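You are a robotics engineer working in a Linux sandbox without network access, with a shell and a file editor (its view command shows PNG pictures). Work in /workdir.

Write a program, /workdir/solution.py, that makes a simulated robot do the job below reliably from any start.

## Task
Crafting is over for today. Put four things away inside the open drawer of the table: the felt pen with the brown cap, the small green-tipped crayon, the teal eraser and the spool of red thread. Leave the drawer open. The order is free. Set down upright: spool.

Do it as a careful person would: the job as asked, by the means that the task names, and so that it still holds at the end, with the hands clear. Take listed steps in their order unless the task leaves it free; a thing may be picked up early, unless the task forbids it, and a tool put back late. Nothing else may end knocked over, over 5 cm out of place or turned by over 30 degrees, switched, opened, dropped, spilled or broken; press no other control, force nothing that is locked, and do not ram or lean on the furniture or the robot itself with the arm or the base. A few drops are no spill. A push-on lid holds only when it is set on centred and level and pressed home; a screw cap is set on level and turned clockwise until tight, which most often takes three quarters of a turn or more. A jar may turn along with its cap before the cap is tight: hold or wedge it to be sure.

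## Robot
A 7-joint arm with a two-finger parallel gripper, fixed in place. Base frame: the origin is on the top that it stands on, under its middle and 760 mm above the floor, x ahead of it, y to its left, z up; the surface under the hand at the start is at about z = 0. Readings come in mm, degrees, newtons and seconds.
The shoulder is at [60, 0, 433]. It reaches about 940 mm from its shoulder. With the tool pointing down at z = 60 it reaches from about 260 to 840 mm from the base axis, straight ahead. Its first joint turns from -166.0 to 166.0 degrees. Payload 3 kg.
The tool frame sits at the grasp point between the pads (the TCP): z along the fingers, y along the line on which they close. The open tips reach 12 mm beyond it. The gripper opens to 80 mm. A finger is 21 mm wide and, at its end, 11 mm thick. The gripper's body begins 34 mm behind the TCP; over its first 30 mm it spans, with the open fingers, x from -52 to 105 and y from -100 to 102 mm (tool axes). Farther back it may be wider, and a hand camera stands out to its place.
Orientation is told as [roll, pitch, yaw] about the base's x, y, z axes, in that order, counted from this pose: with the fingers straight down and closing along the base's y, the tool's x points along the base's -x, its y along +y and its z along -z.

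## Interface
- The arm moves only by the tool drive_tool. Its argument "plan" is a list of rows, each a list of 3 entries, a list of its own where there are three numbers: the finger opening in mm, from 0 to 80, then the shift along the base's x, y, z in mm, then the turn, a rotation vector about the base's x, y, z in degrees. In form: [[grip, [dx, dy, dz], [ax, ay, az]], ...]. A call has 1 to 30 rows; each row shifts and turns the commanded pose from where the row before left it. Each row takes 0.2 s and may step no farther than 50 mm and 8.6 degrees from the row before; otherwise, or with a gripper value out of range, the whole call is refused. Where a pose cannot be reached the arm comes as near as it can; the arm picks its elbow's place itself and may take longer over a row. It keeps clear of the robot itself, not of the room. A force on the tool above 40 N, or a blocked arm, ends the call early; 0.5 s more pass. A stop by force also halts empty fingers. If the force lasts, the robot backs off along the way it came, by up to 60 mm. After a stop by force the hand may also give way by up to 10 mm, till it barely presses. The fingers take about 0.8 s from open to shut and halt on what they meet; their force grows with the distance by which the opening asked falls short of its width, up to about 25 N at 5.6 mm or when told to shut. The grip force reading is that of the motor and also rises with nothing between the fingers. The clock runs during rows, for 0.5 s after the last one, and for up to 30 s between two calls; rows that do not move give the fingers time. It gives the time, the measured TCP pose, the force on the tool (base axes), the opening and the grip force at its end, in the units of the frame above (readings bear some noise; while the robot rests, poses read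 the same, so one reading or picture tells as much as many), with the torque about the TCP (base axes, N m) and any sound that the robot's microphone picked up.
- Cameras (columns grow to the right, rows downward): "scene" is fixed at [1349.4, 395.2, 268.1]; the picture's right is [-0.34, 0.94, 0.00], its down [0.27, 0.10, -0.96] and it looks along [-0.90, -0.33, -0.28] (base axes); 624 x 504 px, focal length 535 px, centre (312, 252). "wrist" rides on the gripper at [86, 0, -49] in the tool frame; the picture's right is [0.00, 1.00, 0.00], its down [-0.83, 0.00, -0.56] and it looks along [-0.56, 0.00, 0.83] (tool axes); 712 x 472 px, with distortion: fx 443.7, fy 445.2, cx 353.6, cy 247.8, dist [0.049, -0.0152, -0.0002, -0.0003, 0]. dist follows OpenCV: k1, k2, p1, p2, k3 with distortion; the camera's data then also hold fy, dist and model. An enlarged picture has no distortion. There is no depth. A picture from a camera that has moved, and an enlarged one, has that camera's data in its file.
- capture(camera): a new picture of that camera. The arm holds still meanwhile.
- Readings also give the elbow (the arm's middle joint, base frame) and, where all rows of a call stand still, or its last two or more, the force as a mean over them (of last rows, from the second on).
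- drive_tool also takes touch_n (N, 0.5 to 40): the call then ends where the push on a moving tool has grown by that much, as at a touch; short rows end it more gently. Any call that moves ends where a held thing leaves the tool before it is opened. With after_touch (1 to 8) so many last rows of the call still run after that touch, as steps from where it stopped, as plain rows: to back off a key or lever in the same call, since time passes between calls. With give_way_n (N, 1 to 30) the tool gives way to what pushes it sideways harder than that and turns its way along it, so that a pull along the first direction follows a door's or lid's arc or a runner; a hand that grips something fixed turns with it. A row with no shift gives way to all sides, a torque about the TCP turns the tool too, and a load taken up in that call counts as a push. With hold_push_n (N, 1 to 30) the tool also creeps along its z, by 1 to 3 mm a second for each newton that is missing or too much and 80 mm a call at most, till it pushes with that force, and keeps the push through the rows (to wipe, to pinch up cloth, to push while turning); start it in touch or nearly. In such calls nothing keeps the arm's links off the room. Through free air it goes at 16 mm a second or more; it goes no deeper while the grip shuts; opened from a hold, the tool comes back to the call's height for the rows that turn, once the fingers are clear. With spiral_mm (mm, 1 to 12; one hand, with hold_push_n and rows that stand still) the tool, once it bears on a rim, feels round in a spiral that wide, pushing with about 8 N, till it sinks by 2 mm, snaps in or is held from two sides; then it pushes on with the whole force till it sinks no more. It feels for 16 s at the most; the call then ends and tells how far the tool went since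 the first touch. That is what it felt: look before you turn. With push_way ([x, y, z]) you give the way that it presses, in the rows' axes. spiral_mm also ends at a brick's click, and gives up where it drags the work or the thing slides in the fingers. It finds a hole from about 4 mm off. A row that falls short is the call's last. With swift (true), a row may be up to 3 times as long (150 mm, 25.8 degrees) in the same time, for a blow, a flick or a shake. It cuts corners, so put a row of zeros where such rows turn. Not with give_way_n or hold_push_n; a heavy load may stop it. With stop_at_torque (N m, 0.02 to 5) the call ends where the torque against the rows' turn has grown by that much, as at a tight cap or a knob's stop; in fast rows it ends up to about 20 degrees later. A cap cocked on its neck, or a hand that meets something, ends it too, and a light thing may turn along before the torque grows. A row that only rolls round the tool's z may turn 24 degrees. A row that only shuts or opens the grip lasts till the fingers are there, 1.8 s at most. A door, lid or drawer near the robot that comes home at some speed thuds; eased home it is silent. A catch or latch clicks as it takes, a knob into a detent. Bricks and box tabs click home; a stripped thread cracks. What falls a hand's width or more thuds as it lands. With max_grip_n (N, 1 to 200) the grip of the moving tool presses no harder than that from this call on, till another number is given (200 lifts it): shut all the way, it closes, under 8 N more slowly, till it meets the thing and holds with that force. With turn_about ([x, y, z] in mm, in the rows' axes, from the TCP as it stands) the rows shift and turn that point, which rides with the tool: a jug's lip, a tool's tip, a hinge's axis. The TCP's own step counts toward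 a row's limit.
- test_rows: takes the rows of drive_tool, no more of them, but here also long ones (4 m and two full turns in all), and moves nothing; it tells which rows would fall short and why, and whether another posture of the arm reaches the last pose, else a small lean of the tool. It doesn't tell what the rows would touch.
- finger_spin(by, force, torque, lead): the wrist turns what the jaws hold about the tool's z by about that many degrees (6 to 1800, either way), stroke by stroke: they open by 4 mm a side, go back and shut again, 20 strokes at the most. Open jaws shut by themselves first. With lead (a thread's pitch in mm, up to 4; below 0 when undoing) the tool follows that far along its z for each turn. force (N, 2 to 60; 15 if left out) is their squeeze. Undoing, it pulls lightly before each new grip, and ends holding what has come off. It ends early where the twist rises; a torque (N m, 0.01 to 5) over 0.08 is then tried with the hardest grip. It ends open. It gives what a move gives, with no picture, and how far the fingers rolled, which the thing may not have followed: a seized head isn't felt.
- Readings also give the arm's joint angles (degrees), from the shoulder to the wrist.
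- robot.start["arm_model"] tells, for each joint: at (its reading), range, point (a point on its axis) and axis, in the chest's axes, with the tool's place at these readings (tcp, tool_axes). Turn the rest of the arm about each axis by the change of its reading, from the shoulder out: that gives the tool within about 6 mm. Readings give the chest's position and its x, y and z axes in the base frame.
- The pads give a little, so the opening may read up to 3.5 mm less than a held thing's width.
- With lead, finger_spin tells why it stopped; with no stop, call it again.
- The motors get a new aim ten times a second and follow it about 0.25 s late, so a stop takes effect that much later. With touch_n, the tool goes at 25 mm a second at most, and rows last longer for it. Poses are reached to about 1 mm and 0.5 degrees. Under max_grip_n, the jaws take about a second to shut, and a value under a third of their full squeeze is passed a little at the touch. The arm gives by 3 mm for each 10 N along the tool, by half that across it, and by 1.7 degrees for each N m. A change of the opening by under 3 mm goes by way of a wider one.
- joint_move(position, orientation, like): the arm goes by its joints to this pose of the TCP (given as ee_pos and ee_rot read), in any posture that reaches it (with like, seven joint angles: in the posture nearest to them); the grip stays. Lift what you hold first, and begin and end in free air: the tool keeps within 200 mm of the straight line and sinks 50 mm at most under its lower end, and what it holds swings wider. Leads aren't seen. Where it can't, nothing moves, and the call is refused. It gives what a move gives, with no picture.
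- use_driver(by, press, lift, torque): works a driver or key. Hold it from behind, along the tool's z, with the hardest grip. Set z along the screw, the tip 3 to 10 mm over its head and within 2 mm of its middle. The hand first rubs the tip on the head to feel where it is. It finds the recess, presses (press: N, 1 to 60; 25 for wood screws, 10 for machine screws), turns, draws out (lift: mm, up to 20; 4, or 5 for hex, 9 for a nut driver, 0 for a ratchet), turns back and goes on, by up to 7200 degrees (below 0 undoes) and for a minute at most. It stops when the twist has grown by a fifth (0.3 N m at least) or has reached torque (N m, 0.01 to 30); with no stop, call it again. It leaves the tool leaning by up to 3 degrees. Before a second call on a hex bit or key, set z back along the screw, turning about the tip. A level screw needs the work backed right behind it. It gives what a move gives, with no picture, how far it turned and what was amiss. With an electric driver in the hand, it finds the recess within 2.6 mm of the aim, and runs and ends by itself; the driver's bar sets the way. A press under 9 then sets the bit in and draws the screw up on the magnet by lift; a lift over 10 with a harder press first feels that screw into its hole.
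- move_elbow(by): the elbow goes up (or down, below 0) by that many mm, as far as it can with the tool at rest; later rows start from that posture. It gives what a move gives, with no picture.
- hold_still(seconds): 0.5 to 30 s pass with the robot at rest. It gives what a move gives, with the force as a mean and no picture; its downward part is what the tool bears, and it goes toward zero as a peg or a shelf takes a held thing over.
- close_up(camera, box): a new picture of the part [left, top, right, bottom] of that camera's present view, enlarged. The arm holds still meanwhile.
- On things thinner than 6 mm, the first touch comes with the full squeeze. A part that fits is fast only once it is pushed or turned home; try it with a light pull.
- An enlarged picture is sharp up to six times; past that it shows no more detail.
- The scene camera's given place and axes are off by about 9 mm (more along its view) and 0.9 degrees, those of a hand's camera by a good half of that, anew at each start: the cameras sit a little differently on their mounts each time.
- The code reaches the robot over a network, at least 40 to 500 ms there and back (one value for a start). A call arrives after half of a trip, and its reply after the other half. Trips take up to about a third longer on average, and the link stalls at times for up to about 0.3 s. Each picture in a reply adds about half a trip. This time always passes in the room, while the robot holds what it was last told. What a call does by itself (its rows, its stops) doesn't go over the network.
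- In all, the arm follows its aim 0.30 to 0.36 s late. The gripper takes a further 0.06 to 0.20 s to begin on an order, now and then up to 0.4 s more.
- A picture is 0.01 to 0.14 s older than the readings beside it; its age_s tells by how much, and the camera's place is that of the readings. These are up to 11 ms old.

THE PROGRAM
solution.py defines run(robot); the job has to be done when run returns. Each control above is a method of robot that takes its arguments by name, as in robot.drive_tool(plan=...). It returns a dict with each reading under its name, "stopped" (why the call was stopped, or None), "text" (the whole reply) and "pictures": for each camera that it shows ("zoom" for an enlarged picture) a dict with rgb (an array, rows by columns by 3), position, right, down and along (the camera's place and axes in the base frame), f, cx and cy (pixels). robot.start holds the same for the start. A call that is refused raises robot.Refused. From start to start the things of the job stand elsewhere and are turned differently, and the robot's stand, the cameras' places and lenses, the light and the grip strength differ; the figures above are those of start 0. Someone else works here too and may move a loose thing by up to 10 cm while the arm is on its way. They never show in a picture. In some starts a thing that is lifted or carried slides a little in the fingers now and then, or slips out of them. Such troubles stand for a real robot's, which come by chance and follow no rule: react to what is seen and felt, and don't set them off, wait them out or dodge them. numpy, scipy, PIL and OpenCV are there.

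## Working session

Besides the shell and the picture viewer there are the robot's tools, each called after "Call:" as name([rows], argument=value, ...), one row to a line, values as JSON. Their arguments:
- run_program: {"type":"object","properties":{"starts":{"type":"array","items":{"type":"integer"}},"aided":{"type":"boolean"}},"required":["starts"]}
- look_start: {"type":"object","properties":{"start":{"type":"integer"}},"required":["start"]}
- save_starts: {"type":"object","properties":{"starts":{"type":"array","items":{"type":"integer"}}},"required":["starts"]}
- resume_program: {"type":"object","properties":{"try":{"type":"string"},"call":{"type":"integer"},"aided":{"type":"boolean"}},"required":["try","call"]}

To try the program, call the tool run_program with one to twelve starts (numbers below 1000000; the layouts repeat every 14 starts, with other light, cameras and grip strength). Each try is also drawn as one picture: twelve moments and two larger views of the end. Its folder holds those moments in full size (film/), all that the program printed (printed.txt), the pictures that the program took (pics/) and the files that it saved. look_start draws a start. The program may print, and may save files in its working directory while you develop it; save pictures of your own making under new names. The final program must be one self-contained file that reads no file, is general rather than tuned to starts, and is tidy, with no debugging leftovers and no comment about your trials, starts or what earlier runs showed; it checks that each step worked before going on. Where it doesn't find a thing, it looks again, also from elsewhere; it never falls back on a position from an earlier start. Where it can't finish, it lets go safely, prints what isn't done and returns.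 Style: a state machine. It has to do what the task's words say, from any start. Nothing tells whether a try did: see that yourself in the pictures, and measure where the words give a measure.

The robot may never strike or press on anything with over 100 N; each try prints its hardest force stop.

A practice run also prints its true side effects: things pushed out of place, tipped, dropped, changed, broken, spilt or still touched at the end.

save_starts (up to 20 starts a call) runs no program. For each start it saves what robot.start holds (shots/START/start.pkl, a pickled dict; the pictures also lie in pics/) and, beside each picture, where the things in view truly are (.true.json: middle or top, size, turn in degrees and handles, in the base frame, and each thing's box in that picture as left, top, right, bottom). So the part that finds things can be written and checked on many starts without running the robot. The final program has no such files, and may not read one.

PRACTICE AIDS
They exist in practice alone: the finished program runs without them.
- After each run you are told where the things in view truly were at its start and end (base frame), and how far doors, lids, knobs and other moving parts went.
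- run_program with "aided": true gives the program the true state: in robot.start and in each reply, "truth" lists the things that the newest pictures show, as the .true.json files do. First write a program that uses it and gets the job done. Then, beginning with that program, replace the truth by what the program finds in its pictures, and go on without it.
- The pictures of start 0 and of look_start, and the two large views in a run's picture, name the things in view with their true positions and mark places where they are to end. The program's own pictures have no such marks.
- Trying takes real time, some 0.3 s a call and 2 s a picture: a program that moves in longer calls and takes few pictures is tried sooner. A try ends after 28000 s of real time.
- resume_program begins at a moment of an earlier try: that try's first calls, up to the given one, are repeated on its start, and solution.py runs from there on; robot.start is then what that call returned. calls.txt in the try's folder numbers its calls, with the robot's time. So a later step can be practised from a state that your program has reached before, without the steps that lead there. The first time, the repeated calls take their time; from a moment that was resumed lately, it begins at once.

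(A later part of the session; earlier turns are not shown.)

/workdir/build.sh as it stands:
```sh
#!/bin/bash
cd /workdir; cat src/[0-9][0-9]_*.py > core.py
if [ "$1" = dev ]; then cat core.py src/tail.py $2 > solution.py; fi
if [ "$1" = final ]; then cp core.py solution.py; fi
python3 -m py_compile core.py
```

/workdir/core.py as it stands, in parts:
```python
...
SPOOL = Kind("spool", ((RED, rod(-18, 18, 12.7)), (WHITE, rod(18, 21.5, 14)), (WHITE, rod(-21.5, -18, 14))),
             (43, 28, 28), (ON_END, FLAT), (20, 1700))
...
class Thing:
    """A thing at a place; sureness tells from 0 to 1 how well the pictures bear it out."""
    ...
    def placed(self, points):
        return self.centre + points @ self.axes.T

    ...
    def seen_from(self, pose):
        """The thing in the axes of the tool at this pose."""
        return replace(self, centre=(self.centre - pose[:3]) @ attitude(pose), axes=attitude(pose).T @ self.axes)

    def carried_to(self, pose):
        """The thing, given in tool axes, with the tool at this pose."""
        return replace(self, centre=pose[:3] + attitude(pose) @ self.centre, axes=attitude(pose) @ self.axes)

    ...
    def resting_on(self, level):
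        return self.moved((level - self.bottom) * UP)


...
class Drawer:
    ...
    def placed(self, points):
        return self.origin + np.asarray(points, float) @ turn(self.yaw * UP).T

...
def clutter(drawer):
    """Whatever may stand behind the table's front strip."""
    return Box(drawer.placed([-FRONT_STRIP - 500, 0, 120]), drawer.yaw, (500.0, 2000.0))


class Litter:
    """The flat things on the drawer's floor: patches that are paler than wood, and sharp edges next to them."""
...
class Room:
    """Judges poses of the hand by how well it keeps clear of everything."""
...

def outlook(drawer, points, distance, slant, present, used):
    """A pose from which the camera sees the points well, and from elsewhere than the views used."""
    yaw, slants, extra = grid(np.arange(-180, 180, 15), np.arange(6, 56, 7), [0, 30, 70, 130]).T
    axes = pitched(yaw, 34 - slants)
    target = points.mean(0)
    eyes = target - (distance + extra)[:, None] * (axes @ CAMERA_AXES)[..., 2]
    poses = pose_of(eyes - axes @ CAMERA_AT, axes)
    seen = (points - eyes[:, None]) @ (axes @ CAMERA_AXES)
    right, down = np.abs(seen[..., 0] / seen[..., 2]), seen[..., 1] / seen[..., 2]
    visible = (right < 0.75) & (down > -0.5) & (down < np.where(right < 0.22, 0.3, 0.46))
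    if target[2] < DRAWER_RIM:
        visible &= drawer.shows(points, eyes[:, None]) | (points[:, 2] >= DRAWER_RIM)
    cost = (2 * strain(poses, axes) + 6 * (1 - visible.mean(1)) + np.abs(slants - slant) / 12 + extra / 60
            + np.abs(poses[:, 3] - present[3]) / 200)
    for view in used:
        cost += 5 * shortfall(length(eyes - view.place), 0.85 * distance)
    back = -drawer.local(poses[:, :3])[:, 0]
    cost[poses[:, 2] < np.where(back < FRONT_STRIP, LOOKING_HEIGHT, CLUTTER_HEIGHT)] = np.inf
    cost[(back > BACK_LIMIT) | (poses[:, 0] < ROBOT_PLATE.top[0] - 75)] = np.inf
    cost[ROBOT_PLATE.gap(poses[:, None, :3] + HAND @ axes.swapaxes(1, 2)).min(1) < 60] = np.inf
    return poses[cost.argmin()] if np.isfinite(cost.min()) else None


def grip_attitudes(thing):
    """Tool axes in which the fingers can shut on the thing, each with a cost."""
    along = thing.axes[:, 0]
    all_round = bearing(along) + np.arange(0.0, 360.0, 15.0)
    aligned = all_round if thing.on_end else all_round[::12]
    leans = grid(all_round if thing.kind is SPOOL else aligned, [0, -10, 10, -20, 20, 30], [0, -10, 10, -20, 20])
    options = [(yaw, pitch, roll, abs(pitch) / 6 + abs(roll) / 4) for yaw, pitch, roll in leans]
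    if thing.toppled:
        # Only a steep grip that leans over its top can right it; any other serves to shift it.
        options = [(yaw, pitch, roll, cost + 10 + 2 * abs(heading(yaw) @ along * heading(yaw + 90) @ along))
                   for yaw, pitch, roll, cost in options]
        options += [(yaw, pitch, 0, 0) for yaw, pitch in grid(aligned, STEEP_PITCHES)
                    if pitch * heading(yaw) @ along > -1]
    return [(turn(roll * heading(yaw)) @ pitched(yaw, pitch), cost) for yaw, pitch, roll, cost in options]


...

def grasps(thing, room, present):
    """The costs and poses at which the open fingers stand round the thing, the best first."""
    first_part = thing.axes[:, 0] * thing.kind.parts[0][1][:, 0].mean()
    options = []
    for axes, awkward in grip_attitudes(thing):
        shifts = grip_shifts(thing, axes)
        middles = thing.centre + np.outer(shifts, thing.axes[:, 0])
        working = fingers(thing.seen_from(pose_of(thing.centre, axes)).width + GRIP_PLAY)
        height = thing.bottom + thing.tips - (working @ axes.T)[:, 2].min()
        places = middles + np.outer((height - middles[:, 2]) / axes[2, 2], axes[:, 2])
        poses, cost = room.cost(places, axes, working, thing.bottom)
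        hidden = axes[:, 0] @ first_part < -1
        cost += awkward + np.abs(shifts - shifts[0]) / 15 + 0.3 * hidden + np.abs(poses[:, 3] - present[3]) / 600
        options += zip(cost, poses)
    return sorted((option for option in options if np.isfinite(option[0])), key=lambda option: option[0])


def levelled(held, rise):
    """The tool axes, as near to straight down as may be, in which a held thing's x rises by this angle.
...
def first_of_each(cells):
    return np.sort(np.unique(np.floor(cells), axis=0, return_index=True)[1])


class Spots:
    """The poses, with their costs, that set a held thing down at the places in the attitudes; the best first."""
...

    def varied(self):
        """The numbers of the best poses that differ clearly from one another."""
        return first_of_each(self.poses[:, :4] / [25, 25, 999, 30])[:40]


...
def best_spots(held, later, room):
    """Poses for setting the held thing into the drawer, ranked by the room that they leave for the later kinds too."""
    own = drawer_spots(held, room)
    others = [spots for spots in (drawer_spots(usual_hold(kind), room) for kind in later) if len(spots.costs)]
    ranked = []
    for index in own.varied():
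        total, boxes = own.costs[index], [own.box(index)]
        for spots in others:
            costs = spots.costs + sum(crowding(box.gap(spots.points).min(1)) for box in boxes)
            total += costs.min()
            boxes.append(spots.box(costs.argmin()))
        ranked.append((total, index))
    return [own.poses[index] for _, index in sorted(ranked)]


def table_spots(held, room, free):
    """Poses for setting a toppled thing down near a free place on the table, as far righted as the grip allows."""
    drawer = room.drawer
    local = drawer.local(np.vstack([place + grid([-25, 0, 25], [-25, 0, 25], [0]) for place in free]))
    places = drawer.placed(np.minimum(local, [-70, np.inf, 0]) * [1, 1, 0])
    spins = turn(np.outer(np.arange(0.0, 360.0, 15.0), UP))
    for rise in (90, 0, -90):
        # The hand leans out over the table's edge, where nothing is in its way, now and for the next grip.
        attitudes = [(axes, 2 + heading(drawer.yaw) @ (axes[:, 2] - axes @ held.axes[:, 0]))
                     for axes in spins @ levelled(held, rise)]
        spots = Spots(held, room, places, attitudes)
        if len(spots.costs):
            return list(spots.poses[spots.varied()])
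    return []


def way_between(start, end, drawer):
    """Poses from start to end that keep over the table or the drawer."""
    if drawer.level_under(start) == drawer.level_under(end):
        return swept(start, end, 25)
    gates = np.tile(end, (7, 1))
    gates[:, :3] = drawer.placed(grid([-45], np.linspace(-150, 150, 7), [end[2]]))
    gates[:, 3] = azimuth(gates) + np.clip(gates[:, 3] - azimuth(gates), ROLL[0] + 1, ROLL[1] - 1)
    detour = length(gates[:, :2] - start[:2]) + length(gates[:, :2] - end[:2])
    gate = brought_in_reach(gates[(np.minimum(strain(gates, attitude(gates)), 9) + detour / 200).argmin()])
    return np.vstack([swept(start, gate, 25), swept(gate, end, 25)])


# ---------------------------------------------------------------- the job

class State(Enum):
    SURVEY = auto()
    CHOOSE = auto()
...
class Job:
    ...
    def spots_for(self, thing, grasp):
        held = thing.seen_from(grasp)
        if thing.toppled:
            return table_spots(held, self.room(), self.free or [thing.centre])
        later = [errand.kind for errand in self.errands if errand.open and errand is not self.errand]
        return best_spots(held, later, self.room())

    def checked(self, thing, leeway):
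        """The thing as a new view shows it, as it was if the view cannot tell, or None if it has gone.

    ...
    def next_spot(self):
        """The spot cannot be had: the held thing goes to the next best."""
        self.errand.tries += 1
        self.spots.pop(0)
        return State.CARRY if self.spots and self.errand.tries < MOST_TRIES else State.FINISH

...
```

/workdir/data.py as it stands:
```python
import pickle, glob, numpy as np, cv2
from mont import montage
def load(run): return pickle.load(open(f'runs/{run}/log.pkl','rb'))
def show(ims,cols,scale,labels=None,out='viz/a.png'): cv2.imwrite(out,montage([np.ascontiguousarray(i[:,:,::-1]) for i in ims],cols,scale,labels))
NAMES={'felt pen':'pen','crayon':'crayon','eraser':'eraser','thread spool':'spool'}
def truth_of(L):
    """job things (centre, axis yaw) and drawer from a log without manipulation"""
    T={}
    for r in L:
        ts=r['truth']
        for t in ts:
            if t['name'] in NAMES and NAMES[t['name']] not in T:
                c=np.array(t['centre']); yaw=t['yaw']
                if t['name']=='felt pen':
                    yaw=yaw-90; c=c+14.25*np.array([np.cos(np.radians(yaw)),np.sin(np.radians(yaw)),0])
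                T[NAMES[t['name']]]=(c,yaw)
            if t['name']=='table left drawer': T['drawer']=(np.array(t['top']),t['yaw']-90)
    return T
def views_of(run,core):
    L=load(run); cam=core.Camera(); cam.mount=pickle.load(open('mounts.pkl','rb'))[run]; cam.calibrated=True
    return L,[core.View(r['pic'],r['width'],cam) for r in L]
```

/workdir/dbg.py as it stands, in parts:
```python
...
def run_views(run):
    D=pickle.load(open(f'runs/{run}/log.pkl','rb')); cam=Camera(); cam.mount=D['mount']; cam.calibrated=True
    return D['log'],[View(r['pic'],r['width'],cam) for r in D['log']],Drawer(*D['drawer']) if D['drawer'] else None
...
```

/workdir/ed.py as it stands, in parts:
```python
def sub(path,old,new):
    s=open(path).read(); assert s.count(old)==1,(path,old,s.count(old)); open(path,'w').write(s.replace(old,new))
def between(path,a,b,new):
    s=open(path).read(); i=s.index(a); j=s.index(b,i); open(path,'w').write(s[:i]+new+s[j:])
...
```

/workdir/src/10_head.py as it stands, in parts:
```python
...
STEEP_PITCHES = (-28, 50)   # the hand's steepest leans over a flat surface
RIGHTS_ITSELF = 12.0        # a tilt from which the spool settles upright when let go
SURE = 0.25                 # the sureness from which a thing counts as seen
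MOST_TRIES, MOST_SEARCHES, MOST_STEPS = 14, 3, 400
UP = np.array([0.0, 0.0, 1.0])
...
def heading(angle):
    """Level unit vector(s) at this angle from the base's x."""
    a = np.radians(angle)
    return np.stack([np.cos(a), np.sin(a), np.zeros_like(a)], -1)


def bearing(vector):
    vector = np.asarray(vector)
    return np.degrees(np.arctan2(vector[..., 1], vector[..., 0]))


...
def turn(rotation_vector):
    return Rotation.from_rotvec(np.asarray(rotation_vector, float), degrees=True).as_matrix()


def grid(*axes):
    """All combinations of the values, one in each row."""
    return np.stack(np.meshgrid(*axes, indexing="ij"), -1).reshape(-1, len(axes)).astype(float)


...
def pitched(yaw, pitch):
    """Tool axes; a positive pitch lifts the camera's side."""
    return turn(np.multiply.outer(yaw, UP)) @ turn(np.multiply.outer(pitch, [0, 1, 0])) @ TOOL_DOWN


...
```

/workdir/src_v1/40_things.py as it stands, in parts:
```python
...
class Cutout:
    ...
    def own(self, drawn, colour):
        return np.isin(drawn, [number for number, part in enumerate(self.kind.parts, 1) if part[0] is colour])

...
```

View /workdir/runs/019_start0/film.png

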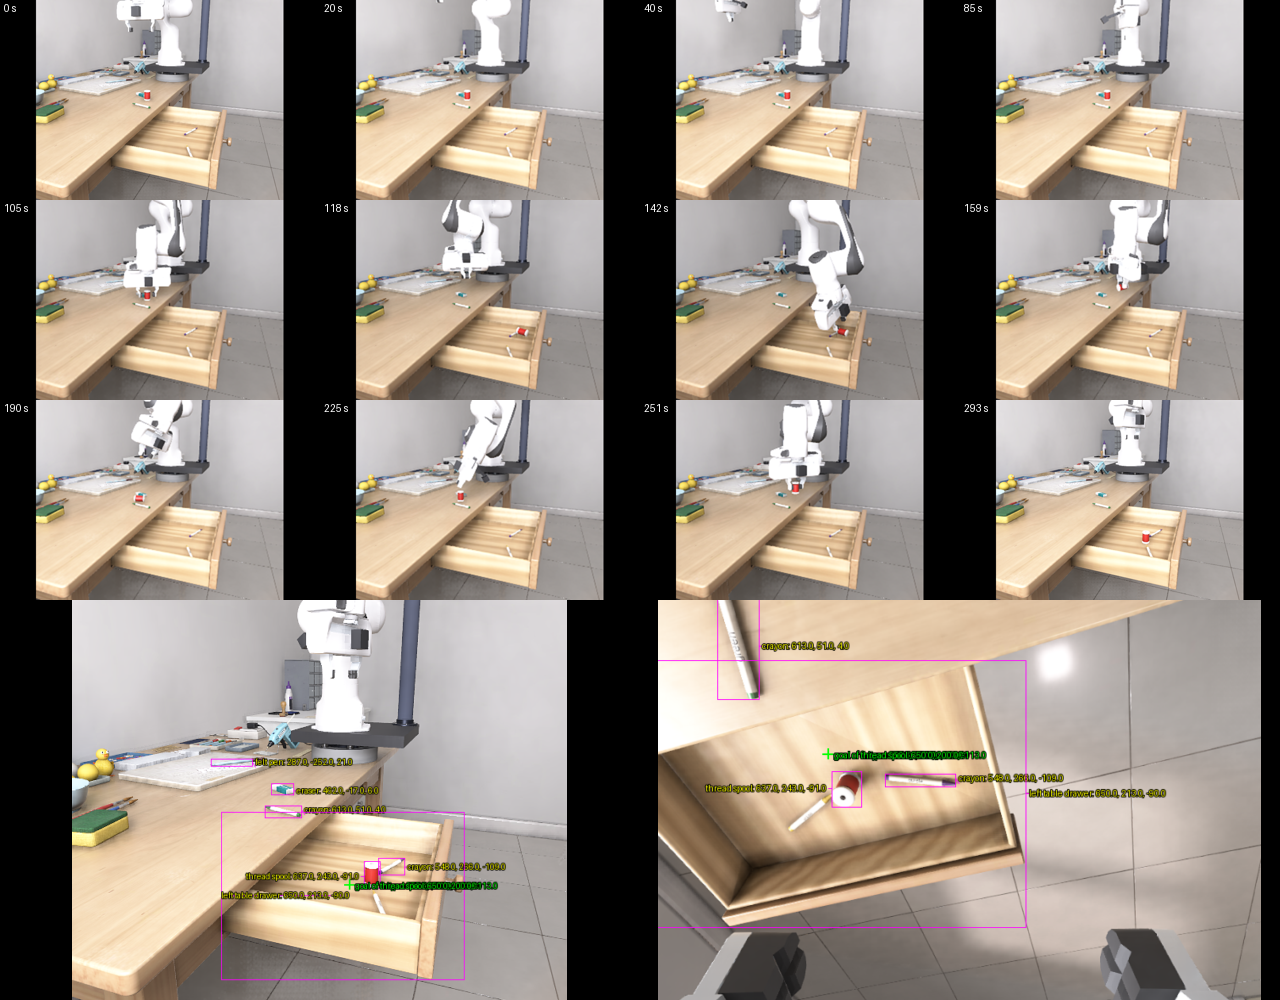

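```bash
cd /workdir && cat ed.py && python3 - <<'E'
from ed import *
sub(P,'''def grip_attitudes(thing):
    """Tool axes in which the fingers can shut on the thing, each with a cost."""
    along = thing.axes[:, 0]
    all_round = bearing(along) + np.arange(0.0, 360.0, 15.0)
    aligned = all_round if thing.on_end else all_round[::12]
    leans = grid(all_round if thing.kind is SPOOL else aligned, [0, -10, 10, -20, 20, 30], [0, -10, 10, -20, 20])
    options = [(yaw, pitch, roll, abs(pitch) / 6 + abs(roll) / 4) for yaw, pitch, roll in leans]
    if thing.toppled:
        # Only a steep grip that leans over its top can right it; any other serves to shift it.
        options = [(yaw, pitch, roll, cost + 10 + 2 * abs(heading(yaw) @ along * heading(yaw + 90) @ along))
                   for yaw, pitch, roll, cost in options]
        options += [(yaw, pitch, 0, 0) for yaw, pitch in grid(aligned, STEEP_PITCHES)
                    if pitch * heading(yaw) @ along > -1]
    return [(turn(roll * heading(yaw)) @ pitched(yaw, pitch), cost) for yaw, pitch, roll, cost in options]
''','''def righting_attitudes(thing):
    """Tool axes that lean steeply over a toppled thing's top: only from these can the hand right it."""
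    along = thing.axes[:, 0]
    yaws = bearing(along) + np.arange(0.0, 360.0, 15.0 if thing.on_end else 180.0)
    return [(pitched(yaw, pitch), 0.0) for yaw, pitch in grid(yaws, STEEP_PITCHES) if pitch * heading(yaw) @ along > -1]


def grip_attitudes(thing):
    """Tool axes in which the fingers can shut on the thing, each with a cost."""
    along = thing.axes[:, 0]
    yaws = bearing(along) + np.arange(0.0, 360.0, 15.0 if thing.kind is SPOOL else 180.0)
    options = righting_attitudes(thing) if thing.toppled else []
    for yaw, pitch, roll in grid(yaws, [0, -10, 10, -20, 20, 30], [0, -10, 10, -20, 20]):
        askew = abs((heading(yaw) @ along) * (heading(yaw + 90) @ along))
        cost = abs(pitch) / 6 + abs(roll) / 4 + thing.toppled * (DETOUR + 2 * askew)
        options.append((turn(roll * heading(yaw)) @ pitched(yaw, pitch), cost))
    return options
''')
sub(P,'def grasps(thing, room, present):','def grasps(thing, room, present, attitudes=grip_attitudes):')
sub(P,'for axes, awkward in grip_attitudes(thing):','for axes, awkward in attitudes(thing):')
sub(P,'''        if len(spots.costs):
            return list(spots.poses[spots.varied()])
    return []
''','''        ranked = []
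        for index in spots.varied():
            pose = spots.poses[index]
            thing = held.carried_to(pose).resting_on(0.0)
            onward = [cost for cost, _ in grasps(thing, room, pose, righting_attitudes)] if thing.toppled else [0.0]
            ranked.append((spots.costs[index] + min(onward + [DETOUR]), index))
        if ranked:
            return [spots.poses[index] for _, index in sorted(ranked)]
    return []
''')
sub(H,'SURE = 0.25 ','DETOUR = 10.0               # the cost of a grip that only shifts the toppled spool to a better place\nSURE = 0.25 ')
sub(P,'''    def varied(self):
        """The numbers of the best poses that differ clearly from one another."""
        return first_of_each(self.poses[:, :4] / [25, 25, 999, 30])[:40]''','''    def varied(self, count):
        """The numbers of the best poses that differ clearly from one another."""
        return first_of_each(self.poses[:, :4] / [25, 25, 999, 30])[:count]''')
sub(P,'own.varied()','own.varied(40)')
sub(P,'spots.varied():','spots.varied(120):')
E
./build.sh && python3 - <<'E'
import sys; sys.path.insert(0,'/workdir')
from dbg import *
import time
log,views,d=run_views('019_start3')
lit=Litter(d,views[11:13])
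room=Room(d,[lit,clutter(d)])
th=Thing(SPOOL,np.array([183.4,-278,14.]),turn(-119*UP))
t=time.time()
for k in range(4):
    g=grasps(th,room,np.array([200,-250,200,0,0,0.]))
    print('grasp',g[0],time.time()-t)
    held=th.seen_from(g[0][1]); sp=table_spots(held,room,[np.array([196.3,-254.7,21.5])])
    th=held.carried_to(sp[0]); print(sp[0],th.centre,th.axes[:,0],time.time()-t)
    if not th.toppled: break
E
```

```text
def sub(path,old,new):
    s=open(path).read(); assert s.count(old)==1,(path,old,s.count(old)); open(path,'w').write(s.replace(old,new))
def between(path,a,b,new):
    s=open(path).read(); i=s.index(a); j=s.index(b,i); open(path,'w').write(s[:i]+new+s[j:])
H,A,C,T,D,P,J=('src/%s.py'%n for n in '10_head 20_arm 30_camera 40_things 50_drawer 60_plan 70_job'.split())
grasp (np.float64(13.395072970982163), array([ 183.47, -277.87,   14.84, -119.  ,   -8.75,    4.85])) 1.5775609016418457
[ 221.3  -254.7    14.84    0.      0.    -10.  ] [ 221.45 -254.7    14.  ] [ 1.  0. -0.] 1.7803337574005127
grasp (np.float64(13.357248922535996), array([ 221.45, -254.55,   14.84,   90.  ,  -10.  ,    0.  ])) 3.5248799324035645
[ 221.3  -279.7    14.64 -135.      0.      0.  ] [ 221.3  -279.7    13.79] [-0.71  0.71 -0.  ] 3.6945319175720215
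grasp (np.float64(11.719813458358262), array([ 221.3, -279.7,   13.2, -135. ,    0. ,   -0. ])) 5.609486818313599
[ 221.3 -279.7   13.2 -135.     0.     0. ] [ 221.3  -279.7    13.79] [-0.71  0.71  0.  ] 5.772329330444336
grasp (np.float64(11.719813458358264), array([ 221.3, -279.7,   13.2, -135. ,    0. ,   -0. ])) 7.80777645111084
[ 221.3 -279.7   13.2 -135.     0.    -0. ] [ 221.3  -279.7    13.79] [-0.71  0.71  0.  ] 8.076880931854248
```

```bash
cd /workdir && python3 - <<'E'
import sys; sys.path.insert(0,'/workdir')
from dbg import *
import time
log,views,d=run_views('019_start3')
lit=Litter(d,views[11:13])
room=Room(d,[lit,clutter(d)])
for c in ([196,-255],[221,-254],[221,-280],[246,-256],[306,-307],[447,-508]):
    out=[]
    for yaw in range(-180,180,15):
        th=Thing(SPOOL,np.array([*c,14.]),turn(yaw*UP))
        g=grasps(th,room,np.array([200,-250,200,0,0,0.]),righting_attitudes)
        out.append('%d:%s'%(yaw,'%.1f'%g[0][0] if g else '-'))
    print(c,' '.join(out))
E
```

```text
[196, -255] -180:22.4 -165:32.6 -150:31.9 -135:- -120:- -105:- -90:- -75:- -60:- -45:- -30:- -15:- 0:- 15:- 30:1.5 45:1.5 60:4.4 75:- 90:1.3 105:- 120:- 135:- 150:19.6 165:-
[221, -254] -180:19.1 -165:23.3 -150:28.9 -135:- -120:- -105:- -90:- -75:- -60:- -45:- -30:- -15:- 0:- 15:- 30:1.5 45:1.2 60:0.9 75:- 90:1.2 105:2.5 120:- 135:- 150:15.4 165:-
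[221, -280] -180:22.1 -165:32.4 -150:31.7 -135:31.4 -120:- -105:- -90:- -75:- -60:- -45:- -30:- -15:- 0:- 15:1.5 30:1.2 45:1.0 60:0.8 75:1.1 90:0.4 105:- 120:- 135:- 150:18.8 165:22.0
[246, -256] -180:15.6 -165:17.5 -150:21.4 -135:21.8 -120:- -105:- -90:- -75:- -60:- -45:- -30:- -15:- 0:- 15:- 30:1.4 45:1.1 60:0.9 75:0.7 90:1.1 105:1.1 120:- 135:- 150:1.2 165:14.7
[306, -307] -180:13.9 -165:15.4 -150:18.7 -135:19.0 -120:19.1 -105:16.2 -90:14.8 -75:9.7 -60:1.7 -45:2.1 -30:- -15:- 0:1.5 15:1.2 30:0.9 45:0.7 60:0.5 75:0.4 90:0.3 105:0.2 120:0.3 135:0.7 150:- 165:7.4
[447, -508] -180:22.2 -165:32.9 -150:32.4 -135:30.0 -120:31.6 -105:33.4 -90:22.3 -75:22.5 -60:19.6 -45:15.4 -30:- -15:- 0:- 15:0.1 30:0.0 45:0.1 60:0.1 75:0.1 90:0.1 105:0.1 120:0.8 135:14.3 150:18.8 165:22.2
```

```bash
cd /workdir && python3 - <<'E'
from ed import *
between(P,'def table_spots(','def way_between(','''def table_spots(held, room, free):
    """Costs and poses for setting a toppled thing down near a free place on the table, the best first.

    It is righted as far as the grip allows; else it is laid so that the next grip can right it.
    """
    drawer = room.drawer
    local = drawer.local(np.vstack([place + grid([-25, 0, 25], [-25, 0, 25], [0]) for place in free]))
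    places = drawer.placed(np.minimum(local, [-70, np.inf, 0]) * [1, 1, 0])
    spins = turn(np.outer(np.arange(0.0, 360.0, 15.0), UP))
    options = []
    for rise in (90, 0, -90):
        # The hand leans out over the table's edge, where nothing is in its way.
        attitudes = [(axes, 1 + heading(drawer.yaw) @ axes[:, 2]) for axes in spins @ levelled(held, rise)]
        spots = Spots(held, room, places, attitudes)
        for index in spots.varied(120):
            pose = spots.poses[index]
            thing = held.carried_to(pose).resting_on(0.0)
            onward = [cost for cost, _ in grasps(thing, room, pose, righting_attitudes)] if thing.toppled else [0.0]
            options.append((spots.costs[index] + min(onward + [DETOUR]), pose))
        if options:
            break
    return cheapest_first(options)


def with_table_spots(options, thing, room, free):
    """The best grasps of a toppled thing that differ clearly, ranked by how well it can then be set down too."""
    varied = [options[index] for index in first_of_each([pose[3:] / 25 + 0.5 for _, pose in options])[:16]]
    return cheapest_first((cost + spot_cost, pose) for cost, pose in varied
                          for spot_cost, _ in table_spots(thing.seen_from(pose), room, free)[:1])


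''')
sub(P,'''    return sorted((option for option in options if np.isfinite(option[0])), key=lambda option: option[0])
''','''    return cheapest_first(options)
''')
sub(P,'''def outlook(''','''def cheapest_first(options):
    """The (cost, pose) pairs that are possible at all, in order."""
    return sorted((option for option in options if np.isfinite(option[0])), key=lambda option: option[0])


def outlook(''')
sub(P,'''    """Poses for setting the held thing into the drawer, ranked by the room that they leave for the later kinds too."""''','''    """Costs and poses for setting the held thing into the drawer, with the room left for the later kinds."""''')
sub(P,'''    ranked = []
    for index in own.varied(40):''','''    options = []
    for index in own.varied(40):''')
sub(P,'''        ranked.append((total, index))
    return [own.poses[index] for _, index in sorted(ranked)]''','''        options.append((total, own.poses[index]))
    return cheapest_first(options)''')
sub(J,'''        if thing.toppled:
            return table_spots(held, self.room(), self.free or [thing.centre])
        later = [errand.kind for errand in self.errands if errand.open and errand is not self.errand]
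        return best_spots(held, later, self.room())
''','''        later = [errand.kind for errand in self.errands if errand.open and errand is not self.errand]
        if thing.toppled:
            return [pose for _, pose in table_spots(held, self.room(), self.free or [thing.centre])]
        return [pose for _, pose in best_spots(held, later, self.room())]
''')
sub(J,'''        errand.tries += 1
        self.spots = []
''','''        if thing.toppled and options:
            options = with_table_spots(options, thing, self.room(), self.free or [thing.centre])
        errand.tries += 1
        self.spots = []
''')
E
./build.sh && cat > simright.py <<'E'
import sys; sys.path.insert(0,'/workdir')
from dbg import *
import time
for run,c in (('019_start3',[183.4,-278]),('019_start0',[555,17.7]),('019_start9',None),('019_start11',None),('019_start5',None)):
    log,views,d=run_views(run)
    if c is None: c=[r for r in log if r['tag']=='grip'][0]['thing'][0][:2]
    room=Room(d,[Litter(d,views[11:13]),clutter(d)])
    out=[]
    for yaw in range(-180,180,60):
        th=Thing(SPOOL,np.array([*c,14.]),turn(yaw*UP)); free=[th.centre]; t=time.time()
        for k in range(6):
            g=with_table_spots(grasps(th,room,np.array([200,-250,200,0,0,0.])),th,room,free)
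            free.append(th.centre)
            held=th.seen_from(g[0][1]); sp=table_spots(held,room,free)
            th=held.carried_to(sp[0][1])
            if not th.toppled: break
        out.append('%d(%.0f,%.0fs)'%(k+1,g[0][0],(time.time()-t)/(k+1)))
    print(run,' '.join(out),flush=True)
E
python3 simright.py
```

```text
019_start3 2(2,6s) 2(3,6s) 3(2,9s) 2(2,8s) 1(3,7s) 2(2,8s)
019_start0 1(0,10s) 1(1,11s) 1(1,11s) 1(2,12s) 1(1,12s) 1(1,10s)
019_start9 1(1,11s) 2(1,14s) 2(1,14s) 2(1,14s) 2(1,12s) 1(1,9s)
019_start11 2(1,13s) 1(1,15s) 1(1,14s) 2(1,16s) 2(1,19s) 2(1,14s)
019_start5 1(0,6s) 1(0,5s) 1(0,6s) 1(1,5s) 2(0,5s) 2(0,5s)
```

```bash
cd /workdir && ./build.sh dev
```

```text
(no output)
```

Call:
run_program(starts=[21,25,27,24,26,14,15,16,17,18,19,23], aided=true)

```text
start 21: the program ran to its end; ended at 465 s after 218 calls; force stops 0; side effects: none; picture: runs/020_start21/film.png
truly, at the start (base frame, mm): felt pen middle [451.0, 96.0, 21.0], turned -82.0 degrees; table left drawer top [389.0, 672.0, -113.0], turned -135.0 degrees; crayon middle [341.0, 308.0, 4.0], turned -159.0 degrees; eraser middle [648.0, 480.0, 6.0], turned -146.0 degrees; thread spool middle [508.0, 402.0, 22.0], turned 83.0 degrees; bamboo board middle [527.0, 87.0, 8.0], turned -142.0 degrees; card fence middle [495.0, 141.0, 16.0], turned -171.0 degrees; long foam slab middle [661.0, -67.0, 11.0], turned -141.0 degrees; foam crumb middle [537.0, -110.0, 3.0], turned -120.0 degrees; pen cap middle [374.0, 85.0, 22.0], turned -82.0 degrees; foam crumb middle [738.0, 38.0, 3.0], turned -70.0 degrees; craft chick middle [790.0, 39.0, 38.0], turned -149.0 degrees; small foam block middle [511.0, -179.0, 11.0], turned -126.0 degrees; foam crumb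 middle [608.0, -184.0, 3.0], turned -20.0 degrees; wiggle eye middle [730.0, -128.0, 6.0], turned -135.0 degrees; foam wing middle [763.0, -110.0, 5.0], turned 30.0 degrees
truly, at the end (base frame, mm): felt pen middle [328.0, 691.0, -108.0], turned 5.0 degrees; table left drawer top [389.0, 672.0, -113.0], turned -135.0 degrees; crayon middle [381.0, 664.0, -109.0], turned 145.0 degrees; eraser middle [278.0, 675.0, -107.0], turned -45.0 degrees; thread spool middle [370.0, 643.0, -91.0], turned -43.0 degrees; card fence middle [495.0, 141.0, 16.0], turned -171.0 degrees
truly, parts that move: glue gun trigger turns from 0 (shut) to 24 (open) degrees: -0 at the start, -0 to -0 on the way, -0 at the end; socket switch turns from -11 (shut) to 11 (open) degrees: -11 at the start, -11 to -11 on the way, -11 at the end; left table drawer slides from 0 (shut) to 310 (open) mm: 310 at the start, 310 to 310 on the way, 310 at the end; right table drawer slides from 0 (shut) to 310 (open) mm: 0 at the start, 0 to 0 on the way, 0 at the end
The open drawer was not found in this round of views.
All four things are in the drawer.
sur sur FE:ok CR:ok ER:ok SP:ok SP:loc fin

start 25: the program ran to its end; ended at 522 s after 281 calls; force stops 0; side effects: none; picture: runs/020_start25/film.png
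truly, at the start (base frame, mm): felt pen middle [613.0, 251.0, 21.0], turned 53.0 degrees; table left drawer top [250.0, -200.0, -113.0], turned 0.0 degrees; crayon middle [552.0, 116.0, 4.0], turned -3.0 degrees; eraser middle [334.0, 57.0, 6.0], turned -40.0 degrees; thread spool middle [544.0, 71.0, 22.0], turned 95.0 degrees; card fence middle [550.0, 250.0, 16.0], turned -36.0 degrees; bamboo board middle [566.0, 311.0, 8.0], turned -7.0 degrees; pen cap middle [676.0, 204.0, 22.0], turned 53.0 degrees; craft chick middle [414.0, 531.0, 38.0], turned -14.0 degrees; long foam slab middle [580.0, 515.0, 11.0], turned -6.0 degrees; foam egg middle [335.0, 502.0, 27.0], turned -70.0 degrees; foam crumb middle [698.0, 458.0, 3.0], turned 15.0 degrees; foam egg middle [336.0, 567.0, 27.0], turned -65.0 degrees; card offcut middle [814.0, 360.0, 0.0], turned 90.0 degrees; card offcut middle [805.0, 388.0, 0.0], turned 20.0 degrees; egg tray middle [288.0, 535.0, 7.0], turned 0.0 degrees
truly, at the end (base frame, mm): felt pen middle [387.0, -224.0, -108.0], turned 52.0 degrees; table left drawer top [250.0, -200.0, -113.0], turned 0.0 degrees; crayon middle [286.0, -279.0, -109.0], turned 70.0 degrees; eraser middle [246.0, 19.0, 6.0], turned -53.0 degrees; thread spool middle [325.0, -260.0, -91.0], turned -25.0 degrees; left table drawer middle [250.0, -213.0, -90.0], slid to 310.0 (shut 0.0, open 310.0); crayon middle [362.0, -245.0, -109.0], turned -23.0 degrees; crayon middle [192.0, -273.0, -109.0], turned 24.0 degrees; pen cap middle [326.0, -175.0, -107.0], turned 52.0 degrees
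truly, parts that move: sharpener crank turns from 0 (shut) to 360 (open) degrees: 0 at the start, 0 to 0 on the way, 0 at the end; left table drawer slides from 0 (shut) to 310 (open) mm: 310 at the start, 310 to 310 on the way, 310 at the end; right table drawer slides from 0 (shut) to 310 (open) mm: 0 at the start, 0 to 0 on the way, 0 at the end; glue gun trigger turns from 0 (shut) to 24 (open) degrees: -0 at the start, -0 to -0 on the way, -0 at the end
Not put away: eraser
sur FE:ok FE:loc CR:loc app ER:loc app gri ER:loc app ER:loc app ER:loc app ER:loc app ER:loc app ER:loc app ER:loc app ER:loc app ER:loc app ER:loc app ER:loc app ER:loc app ER:loc app ER:loc app SP:ok SP:loc CR:ok SP:loc fin ['approach:short', 'approach:short']

start 27: the program ran to its end; ended at 633 s after 343 calls; force stops 0; side effects: none; picture: runs/020_start27/film.png
truly, at the start (base frame, mm): felt pen middle [310.0, -46.0, 21.0], turned -82.0 degrees; table left drawer top [247.0, 530.0, -113.0], turned -135.0 degrees; crayon middle [301.0, 254.0, 4.0], turned 41.0 degrees; eraser middle [441.0, 509.0, 6.0], turned -51.0 degrees; thread spool middle [325.0, 414.0, 22.0], turned -91.0 degrees; crayon middle [137.0, 483.0, -109.0], turned -158.0 degrees; left table drawer middle [238.0, 540.0, -90.0], slid to 310.0 (shut 0.0, open 310.0); crayon middle [237.0, 622.0, -109.0], turned -111.0 degrees
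truly, at the end (base frame, mm): felt pen middle [205.0, 519.0, -108.0], turned -96.0 degrees; eraser middle [184.0, 567.0, -107.0], turned -45.0 degrees; thread spool middle [245.0, 571.0, -91.0], turned 144.0 degrees; left table drawer middle [238.0, 540.0, -90.0], slid to 310.0 (shut 0.0, open 310.0); crayon middle [137.0, 483.0, -109.0], turned -158.0 degrees; pen cap middle [127.0, 527.0, -107.0], turned -96.0 degrees; crayon middle [237.0, 622.0, -109.0], turned -111.0 degrees
truly, parts that move: left table drawer slides from 0 (shut) to 310 (open) mm: 310 at the start, 310 to 310 on the way, 310 at the end; wire stand turns from 0 (shut) to 125 (open) degrees: -0 at the start, -0 to -0 on the way, -0 at the end; right table drawer slides from 0 (shut) to 310 (open) mm: 0 at the start, 0 to 0 on the way, 0 at the end; glue gun trigger turns from 0 (shut) to 24 (open) degrees: -0 at the start, -0 to -0 on the way, -0 at the end; sharpener crank turns from 0 (shut) to 360 (open) degrees: 0 at the start, 0 to 0 on the way, 0 at the end
Not put away: crayon
sur FE:loc app gri FE:ok CR:ok ER:ok SP:ok CR:loc sea sea CR:loc sea CR:loc SP:loc fin

start 24: the program ran to its end; ended at 410 s after 174 calls; force stops 0; side effects: none; picture: runs/020_start24/film.png
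truly, at the start (base frame, mm): felt pen middle [337.0, -252.0, 21.0], turned -127.0 degrees; table left drawer top [700.0, 200.0, -113.0], turned 180.0 degrees; crayon middle [384.0, -111.0, 4.0], turned 21.0 degrees; eraser middle [500.0, -4.0, 6.0], turned -158.0 degrees; thread spool middle [428.0, -10.0, 22.0], turned 158.0 degrees; crayon middle [589.0, 244.0, -109.0], turned 157.0 degrees; left table drawer middle [700.0, 213.0, -90.0], slid to 310.0 (shut 0.0, open 310.0)
truly, at the end (base frame, mm): felt pen middle [693.0, 255.0, -108.0], turned -29.0 degrees; table left drawer top [700.0, 200.0, -113.0], turned 180.0 degrees; crayon middle [653.0, 271.0, -109.0], turned 90.0 degrees; eraser middle [730.0, 206.0, -107.0], turned 110.0 degrees; thread spool middle [623.0, 257.0, -91.0], turned 128.0 degrees; crayon middle [589.0, 244.0, -109.0], turned 157.0 degrees; pen cap middle [655.0, 187.0, -107.0], turned -30.0 degrees; left table drawer middle [700.0, 213.0, -90.0], slid to 310.0 (shut 0.0, open 310.0)
truly, parts that move: left table drawer slides from 0 (shut) to 310 (open) mm: 310 at the start, 310 to 310 on the way, 310 at the end; glue gun trigger turns from 0 (shut) to 24 (open) degrees: -0 at the start, -0 to -0 on the way, -0 at the end; wire stand turns from 0 (shut) to 125 (open) degrees: -0 at the start, -0 to -0 on the way, -0 at the end; right table drawer slides from 0 (shut) to 310 (open) mm: 0 at the start, 0 to 0 on the way, 0 at the end
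All four things are in the drawer.
sur FE:ok CR:ok ER:ok SP:ok SP:loc fin

start 26: the program ran to its end; ended at 338 s after 177 calls; force stops 0; side effects: none; picture: runs/020_start26/film.png
truly, at the start (base frame, mm): felt pen middle [337.0, -252.0, 21.0], turned -127.0 degrees; table left drawer top [700.0, 200.0, -113.0], turned 180.0 degrees; crayon middle [681.0, 99.0, 4.0], turned -173.0 degrees; eraser middle [505.0, 13.0, 6.0], turned 128.0 degrees; thread spool middle [496.0, -101.0, 22.0], turned -99.0 degrees; crayon middle [589.0, 244.0, -109.0], turned 157.0 degrees; left table drawer middle [700.0, 213.0, -90.0], slid to 310.0 (shut 0.0, open 310.0); crayon middle [758.0, 272.0, -109.0], turned -156.0 degrees
truly, at the end (base frame, mm): felt pen middle [695.0, 255.0, -108.0], turned -30.0 degrees; table left drawer top [700.0, 200.0, -113.0], turned 180.0 degrees; crayon middle [652.0, 269.0, -109.0], turned -90.0 degrees; eraser middle [727.0, 212.0, -107.0], turned -69.0 degrees; thread spool middle [625.0, 256.0, -91.0], turned 21.0 degrees; crayon middle [589.0, 244.0, -109.0], turned 157.0 degrees; pen cap middle [656.0, 187.0, -107.0], turned -30.0 degrees; left table drawer middle [700.0, 213.0, -90.0], slid to 310.0 (shut 0.0, open 310.0)
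truly, parts that move: left table drawer slides from 0 (shut) to 310 (open) mm: 310 at the start, 310 to 310 on the way, 310 at the end; glue gun trigger turns from 0 (shut) to 24 (open) degrees: -0 at the start, -0 to -0 on the way, -0 at the end; wire stand turns from 0 (shut) to 125 (open) degrees: -0 at the start, -0 to -0 on the way, -0 at the end; right table drawer slides from 0 (shut) to 310 (open) mm: 0 at the start, 0 to 0 on the way, 0 at the end
All four things are in the drawer.
sur FE:ok CR:ok ER:ok SP:ok SP:loc fin

start 14: the program ran to its end; ended at 356 s after 178 calls; force stops 0; side effects: none; picture: runs/020_start14/film.png
truly, at the start (base frame, mm): felt pen middle [287.0, -251.0, 21.0], turned -127.0 degrees; table left drawer top [650.0, 200.0, -113.0], turned 180.0 degrees; crayon middle [613.0, 51.0, 4.0], turned -107.0 degrees; eraser middle [464.0, -14.0, 6.0], turned -117.0 degrees; thread spool middle [521.0, 40.0, 22.0], turned 30.0 degrees; card fence middle [350.0, -250.0, 16.0], turned 144.0 degrees; bamboo board middle [334.0, -311.0, 8.0], turned 173.0 degrees; art brush middle [755.0, -292.0, 5.0], turned -179.0 degrees; art brush middle [767.0, -262.0, 5.0], turned -176.0 degrees; foam egg middle [565.0, -502.0, 27.0], turned 110.0 degrees; pen cap middle [224.0, -204.0, 22.0], turned -127.0 degrees; water bowl middle [760.0, -385.0, 25.0], turned 180.0 degrees; foam ball middle [627.0, -495.0, 20.0], turned 180.0 degrees; craft chick middle [486.0, -531.0, 38.0], turned 166.0 degrees; sponge middle [840.0, -190.0, 16.0]; foam ball middle [671.0, -514.0, 20.0], turned -160.0 degrees
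truly, at the end (base frame, mm): felt pen middle [633.0, 264.0, -108.0], turned -30.0 degrees; table left drawer top [650.0, 200.0, -113.0], turned 180.0 degrees; crayon middle [669.0, 216.0, -109.0], turned 110.0 degrees; eraser middle [720.0, 213.0, -107.0], turned 110.0 degrees; thread spool middle [583.0, 271.0, -91.0], turned -45.0 degrees; crayon middle [538.0, 245.0, -109.0], turned 157.0 degrees; pen cap middle [594.0, 196.0, -107.0], turned -30.0 degrees; left table drawer middle [650.0, 213.0, -90.0], slid to 310.0 (shut 0.0, open 310.0)
truly, parts that move: glue gun trigger turns from 0 (shut) to 24 (open) degrees: -0 at the start, -0 to -0 on the way, -0 at the end; left table drawer slides from 0 (shut) to 310 (open) mm: 310 at the start, 310 to 310 on the way, 310 at the end; wire stand turns from 0 (shut) to 125 (open) degrees: -0 at the start, -0 to -0 on the way, -0 at the end; right table drawer slides from 0 (shut) to 310 (open) mm: 0 at the start, 0 to 0 on the way, 0 at the end
All four things are in the drawer.
sur FE:ok CR:ok ER:ok SP:ok SP:loc fin

start 15: the program ran to its end; ended at 378 s after 184 calls; force stops 0; side effects: none; picture: runs/020_start15/film.png
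truly, at the start (base frame, mm): felt pen middle [345.0, -10.0, 21.0], turned -82.0 degrees; table left drawer top [283.0, 566.0, -113.0], turned -135.0 degrees; crayon middle [220.0, 332.0, 4.0], turned -18.0 degrees; eraser middle [411.0, 354.0, 6.0], turned -58.0 degrees; thread spool middle [454.0, 488.0, 22.0], turned 70.0 degrees; bamboo board middle [421.0, -19.0, 8.0], turned -142.0 degrees; card fence middle [389.0, 35.0, 16.0], turned -171.0 degrees; foam crumb middle [631.0, -68.0, 3.0], turned -70.0 degrees; craft chick middle [684.0, -67.0, 38.0], turned -149.0 degrees; long foam slab middle [555.0, -173.0, 11.0], turned -141.0 degrees; foam egg middle [719.0, 9.0, 27.0], turned 155.0 degrees; pen cap middle [268.0, -21.0, 22.0], turned -82.0 degrees; foam ball middle [758.0, 58.0, 20.0], turned -135.0 degrees; foam egg middle [764.0, -37.0, 27.0], turned 160.0 degrees; foam wing middle [676.0, -187.0, 5.0], turned -155.0 degrees; wiggle eye middle [624.0, -234.0, 6.0], turned -135.0 degrees
truly, at the end (base frame, mm): felt pen middle [216.0, 558.0, -108.0], turned 55.0 degrees; table left drawer top [283.0, 566.0, -113.0], turned -135.0 degrees; crayon middle [225.0, 607.0, -109.0], turned -44.0 degrees; eraser middle [303.0, 596.0, -107.0], turned 155.0 degrees; thread spool middle [314.0, 656.0, -91.0], turned -160.0 degrees; pen cap middle [280.0, 514.0, -107.0], turned 56.0 degrees; crayon middle [172.0, 518.0, -109.0], turned -158.0 degrees; left table drawer middle [273.0, 575.0, -90.0], slid to 310.0 (shut 0.0, open 310.0)
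truly, parts that move: glue gun trigger turns from 0 (shut) to 24 (open) degrees: -0 at the start, -0 to -0 on the way, -0 at the end; wire stand turns from 0 (shut) to 125 (open) degrees: -0 at the start, -0 to -0 on the way, -0 at the end; left table drawer slides from 0 (shut) to 310 (open) mm: 310 at the start, 310 to 310 on the way, 310 at the end; right table drawer slides from 0 (shut) to 310 (open) mm: 0 at the start, 0 to 0 on the way, 0 at the end
All four things are in the drawer.
sur FE:ok CR:ok ER:ok SP:ok SP:loc fin

start 16: the program ran to its end; ended at 420 s after 202 calls; force stops 0; side effects: none; picture: runs/020_start16/film.png
truly, at the start (base frame, mm): felt pen middle [25.0, -380.0, 21.0], turned -172.0 degrees; table left drawer top [601.0, -318.0, -113.0], turned 135.0 degrees; crayon middle [301.0, -414.0, 4.0], turned -56.0 degrees; eraser middle [332.0, -302.0, 6.0], turned 179.0 degrees; thread spool middle [374.0, -366.0, 22.0], turned 115.0 degrees; crayon middle [554.0, -208.0, -109.0], turned 112.0 degrees
truly, at the end (base frame, mm): felt pen middle [625.0, -273.0, -108.0], turned -85.0 degrees; table left drawer top [601.0, -318.0, -113.0], turned 135.0 degrees; crayon middle [659.0, -361.0, -109.0], turned -115.0 degrees; eraser middle [625.0, -327.0, -107.0], turned 65.0 degrees; thread spool middle [604.0, -221.0, -91.0], turned -98.0 degrees; crayon middle [554.0, -208.0, -109.0], turned 112.0 degrees; pen cap middle [547.0, -280.0, -107.0], turned -85.0 degrees; left table drawer middle [610.0, -309.0, -90.0], slid to 310.0 (shut 0.0, open 310.0)
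truly, parts that move: left table drawer slides from 0 (shut) to 310 (open) mm: 310 at the start, 310 to 310 on the way, 310 at the end; glue gun trigger turns from 0 (shut) to 24 (open) degrees: -0 at the start, -0 to -0 on the way, -0 at the end; right table drawer slides from 0 (shut) to 310 (open) mm: 0 at the start, 0 to 0 on the way, 0 at the end; wire stand turns from 0 (shut) to 125 (open) degrees: -0 at the start, -0 to -0 on the way, -0 at the end
All four things are in the drawer.
sur FE:ok CR:loc app ER:ok SP:loc app gri SP:ok SP:loc CR:ok SP:loc fin

start 17: the program ran to its end; ended at 380 s after 178 calls; force stops 0; side effects: none; picture: runs/020_start17/film.png
truly, at the start (base frame, mm): felt pen middle [25.0, -380.0, 21.0], turned -172.0 degrees; table left drawer top [601.0, -318.0, -113.0], turned 135.0 degrees; crayon middle [447.0, -508.0, 4.0], turned 31.0 degrees; eraser middle [305.0, -307.0, 6.0], turned 86.0 degrees; thread spool middle [196.0, -255.0, 22.0], turned 35.0 degrees; card fence middle [70.0, -424.0, 16.0], turned 99.0 degrees; pen cap middle [14.0, -303.0, 22.0], turned -172.0 degrees; bamboo board middle [16.0, -456.0, 8.0], turned 128.0 degrees
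truly, at the end (base frame, mm): felt pen middle [622.0, -274.0, -108.0], turned -85.0 degrees; table left drawer top [601.0, -318.0, -113.0], turned 135.0 degrees; crayon middle [658.0, -360.0, -109.0], turned -115.0 degrees; eraser middle [625.0, -323.0, -107.0], turned -115.0 degrees; thread spool middle [600.0, -223.0, -91.0], turned 18.0 degrees; crayon middle [554.0, -208.0, -109.0], turned 112.0 degrees; pen cap middle [544.0, -281.0, -107.0], turned -85.0 degrees; left table drawer middle [610.0, -309.0, -90.0], slid to 310.0 (shut 0.0, open 310.0)
truly, parts that move: left table drawer slides from 0 (shut) to 310 (open) mm: 310 at the start, 310 to 310 on the way, 310 at the end; right table drawer slides from 0 (shut) to 310 (open) mm: 0 at the start, 0 to 0 on the way, 0 at the end
All four things are in the drawer.
sur FE:ok CR:ok ER:ok SP:ok SP:loc fin ['eraser slid [ 1.  4. -0.] tilt 0', 'thread spool slid [-1. -1. -5.] tilt 0', 'thread spool slid [ 0.  0. -5.] tilt 0']

start 18: the program ran to its end; ended at 459 s after 225 calls; force stops 0; side effects: none; picture: runs/020_start18/film.png
truly, at the start (base frame, mm): felt pen middle [380.0, 25.0, 21.0], turned -82.0 degrees; table left drawer top [318.0, 601.0, -113.0], turned -135.0 degrees; crayon middle [341.0, 471.0, 4.0], turned -80.0 degrees; eraser middle [504.0, 579.0, 6.0], turned -60.0 degrees; thread spool middle [341.0, 247.0, 22.0], turned -136.0 degrees; card fence middle [424.0, 70.0, 16.0], turned -171.0 degrees; bamboo board middle [456.0, 16.0, 8.0], turned -142.0 degrees; foam crumb middle [667.0, -33.0, 3.0], turned -70.0 degrees; foam egg middle [754.0, 45.0, 27.0], turned 155.0 degrees; craft chick middle [719.0, -32.0, 38.0], turned -149.0 degrees; pen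 cap middle [303.0, 14.0, 22.0], turned -82.0 degrees; long foam slab middle [590.0, -138.0, 11.0], turned -141.0 degrees; foam ball middle [793.0, 93.0, 20.0], turned -135.0 degrees; foam egg middle [800.0, -2.0, 27.0], turned 160.0 degrees; egg tray middle [811.0, 55.0, 7.0], turned -135.0 degrees; art brush middle [740.0, 328.0, 5.0], turned -134.0 degrees
truly, at the end (base frame, mm): felt pen middle [277.0, 627.0, -108.0], turned 5.0 degrees; table left drawer top [318.0, 601.0, -113.0], turned -135.0 degrees; crayon middle [350.0, 636.0, -109.0], turned 155.0 degrees; eraser middle [226.0, 612.0, -107.0], turned -35.0 degrees; thread spool middle [321.0, 616.0, -91.0], turned 110.0 degrees; pen cap middle [284.0, 549.0, -107.0], turned 5.0 degrees; crayon middle [208.0, 554.0, -109.0], turned -158.0 degrees; left table drawer middle [309.0, 610.0, -90.0], slid to 310.0 (shut 0.0, open 310.0); card fence middle [424.0, 70.0, 16.0], turned -171.0 degrees
truly, parts that move: left table drawer slides from 0 (shut) to 310 (open) mm: 310 at the start, 310 to 310 on the way, 310 at the end; wire stand turns from 0 (shut) to 125 (open) degrees: -0 at the start, -0 to -0 on the way, -0 at the end; right table drawer slides from 0 (shut) to 310 (open) mm: 0 at the start, 0 to 0 on the way, 0 at the end; glue gun trigger turns from 0 (shut) to 24 (open) degrees: -0 at the start, -0 to -0 on the way, -0 at the end
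All four things are in the drawer.
sur FE:ok CR:loc app gri CR:ok ER:loc sea ER:ok SP:ok SP:loc fin

start 19: the program ran to its end; ended at 376 s after 178 calls; force stops 0; side effects: none; picture: runs/020_start19/film.png
truly, at the start (base frame, mm): felt pen middle [380.0, 25.0, 21.0], turned -82.0 degrees; table left drawer top [318.0, 601.0, -113.0], turned -135.0 degrees; crayon middle [370.0, 246.0, 4.0], turned 33.0 degrees; eraser middle [440.0, 434.0, 6.0], turned 104.0 degrees; thread spool middle [445.0, 567.0, 22.0], turned -172.0 degrees
truly, at the end (base frame, mm): felt pen middle [277.0, 645.0, -108.0], turned 15.0 degrees; table left drawer top [318.0, 601.0, -113.0], turned -135.0 degrees; crayon middle [234.0, 618.0, -109.0], turned -45.0 degrees; eraser middle [336.0, 633.0, -107.0], turned -25.0 degrees; thread spool middle [224.0, 588.0, -91.0], turned -112.0 degrees; crayon middle [208.0, 554.0, -109.0], turned -158.0 degrees; pen cap middle [298.0, 569.0, -107.0], turned 15.0 degrees; left table drawer middle [309.0, 610.0, -90.0], slid to 310.0 (shut 0.0, open 310.0)
truly, parts that move: glue gun trigger turns from 0 (shut) to 24 (open) degrees: -0 at the start, -0 to -0 on the way, -0 at the end; left table drawer slides from 0 (shut) to 310 (open) mm: 310 at the start, 310 to 310 on the way, 310 at the end; wire stand turns from 0 (shut) to 125 (open) degrees: -0 at the start, -0 to -0 on the way, -0 at the end
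All four things are in the drawer.
sur FE:ok CR:ok ER:ok SP:ok SP:loc fin

start 23: the program ran to its end; ended at 461 s after 201 calls; force stops 0; side effects: none; picture: runs/020_start23/film.png
truly, at the start (base frame, mm): felt pen middle [451.0, 96.0, 21.0], turned -82.0 degrees; table left drawer top [389.0, 672.0, -113.0], turned -135.0 degrees; crayon middle [496.0, 554.0, 4.0], turned -62.0 degrees; eraser middle [404.0, 531.0, 6.0], turned -73.0 degrees; thread spool middle [398.0, 312.0, 22.0], turned -38.0 degrees
truly, at the end (base frame, mm): felt pen middle [329.0, 678.0, -108.0], turned 5.0 degrees; table left drawer top [389.0, 672.0, -113.0], turned -135.0 degrees; crayon middle [382.0, 671.0, -109.0], turned 145.0 degrees; eraser middle [281.0, 674.0, -107.0], turned -44.0 degrees; thread spool middle [357.0, 645.0, -91.0], turned -153.0 degrees; card fence middle [495.0, 141.0, 16.0], turned -171.0 degrees; pen cap middle [336.0, 600.0, -107.0], turned 5.0 degrees
truly, parts that move: glue gun trigger turns from 0 (shut) to 24 (open) degrees: -0 at the start, -0 to -0 on the way, -0 at the end; socket switch turns from -11 (shut) to 11 (open) degrees: -11 at the start, -11 to -11 on the way, -11 at the end; left table drawer slides from 0 (shut) to 310 (open) mm: 310 at the start, 310 to 310 on the way, 310 at the end; right table drawer slides from 0 (shut) to 310 (open) mm: 0 at the start, 0 to 0 on the way, 0 at the end
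The crayon slipped out of the fingers.
All four things are in the drawer.
sur FE:ok CR:loc app gri car CR:ok ER:ok SP:ok SP:loc fin ['carry:the held thing left the tool; the commande']
```

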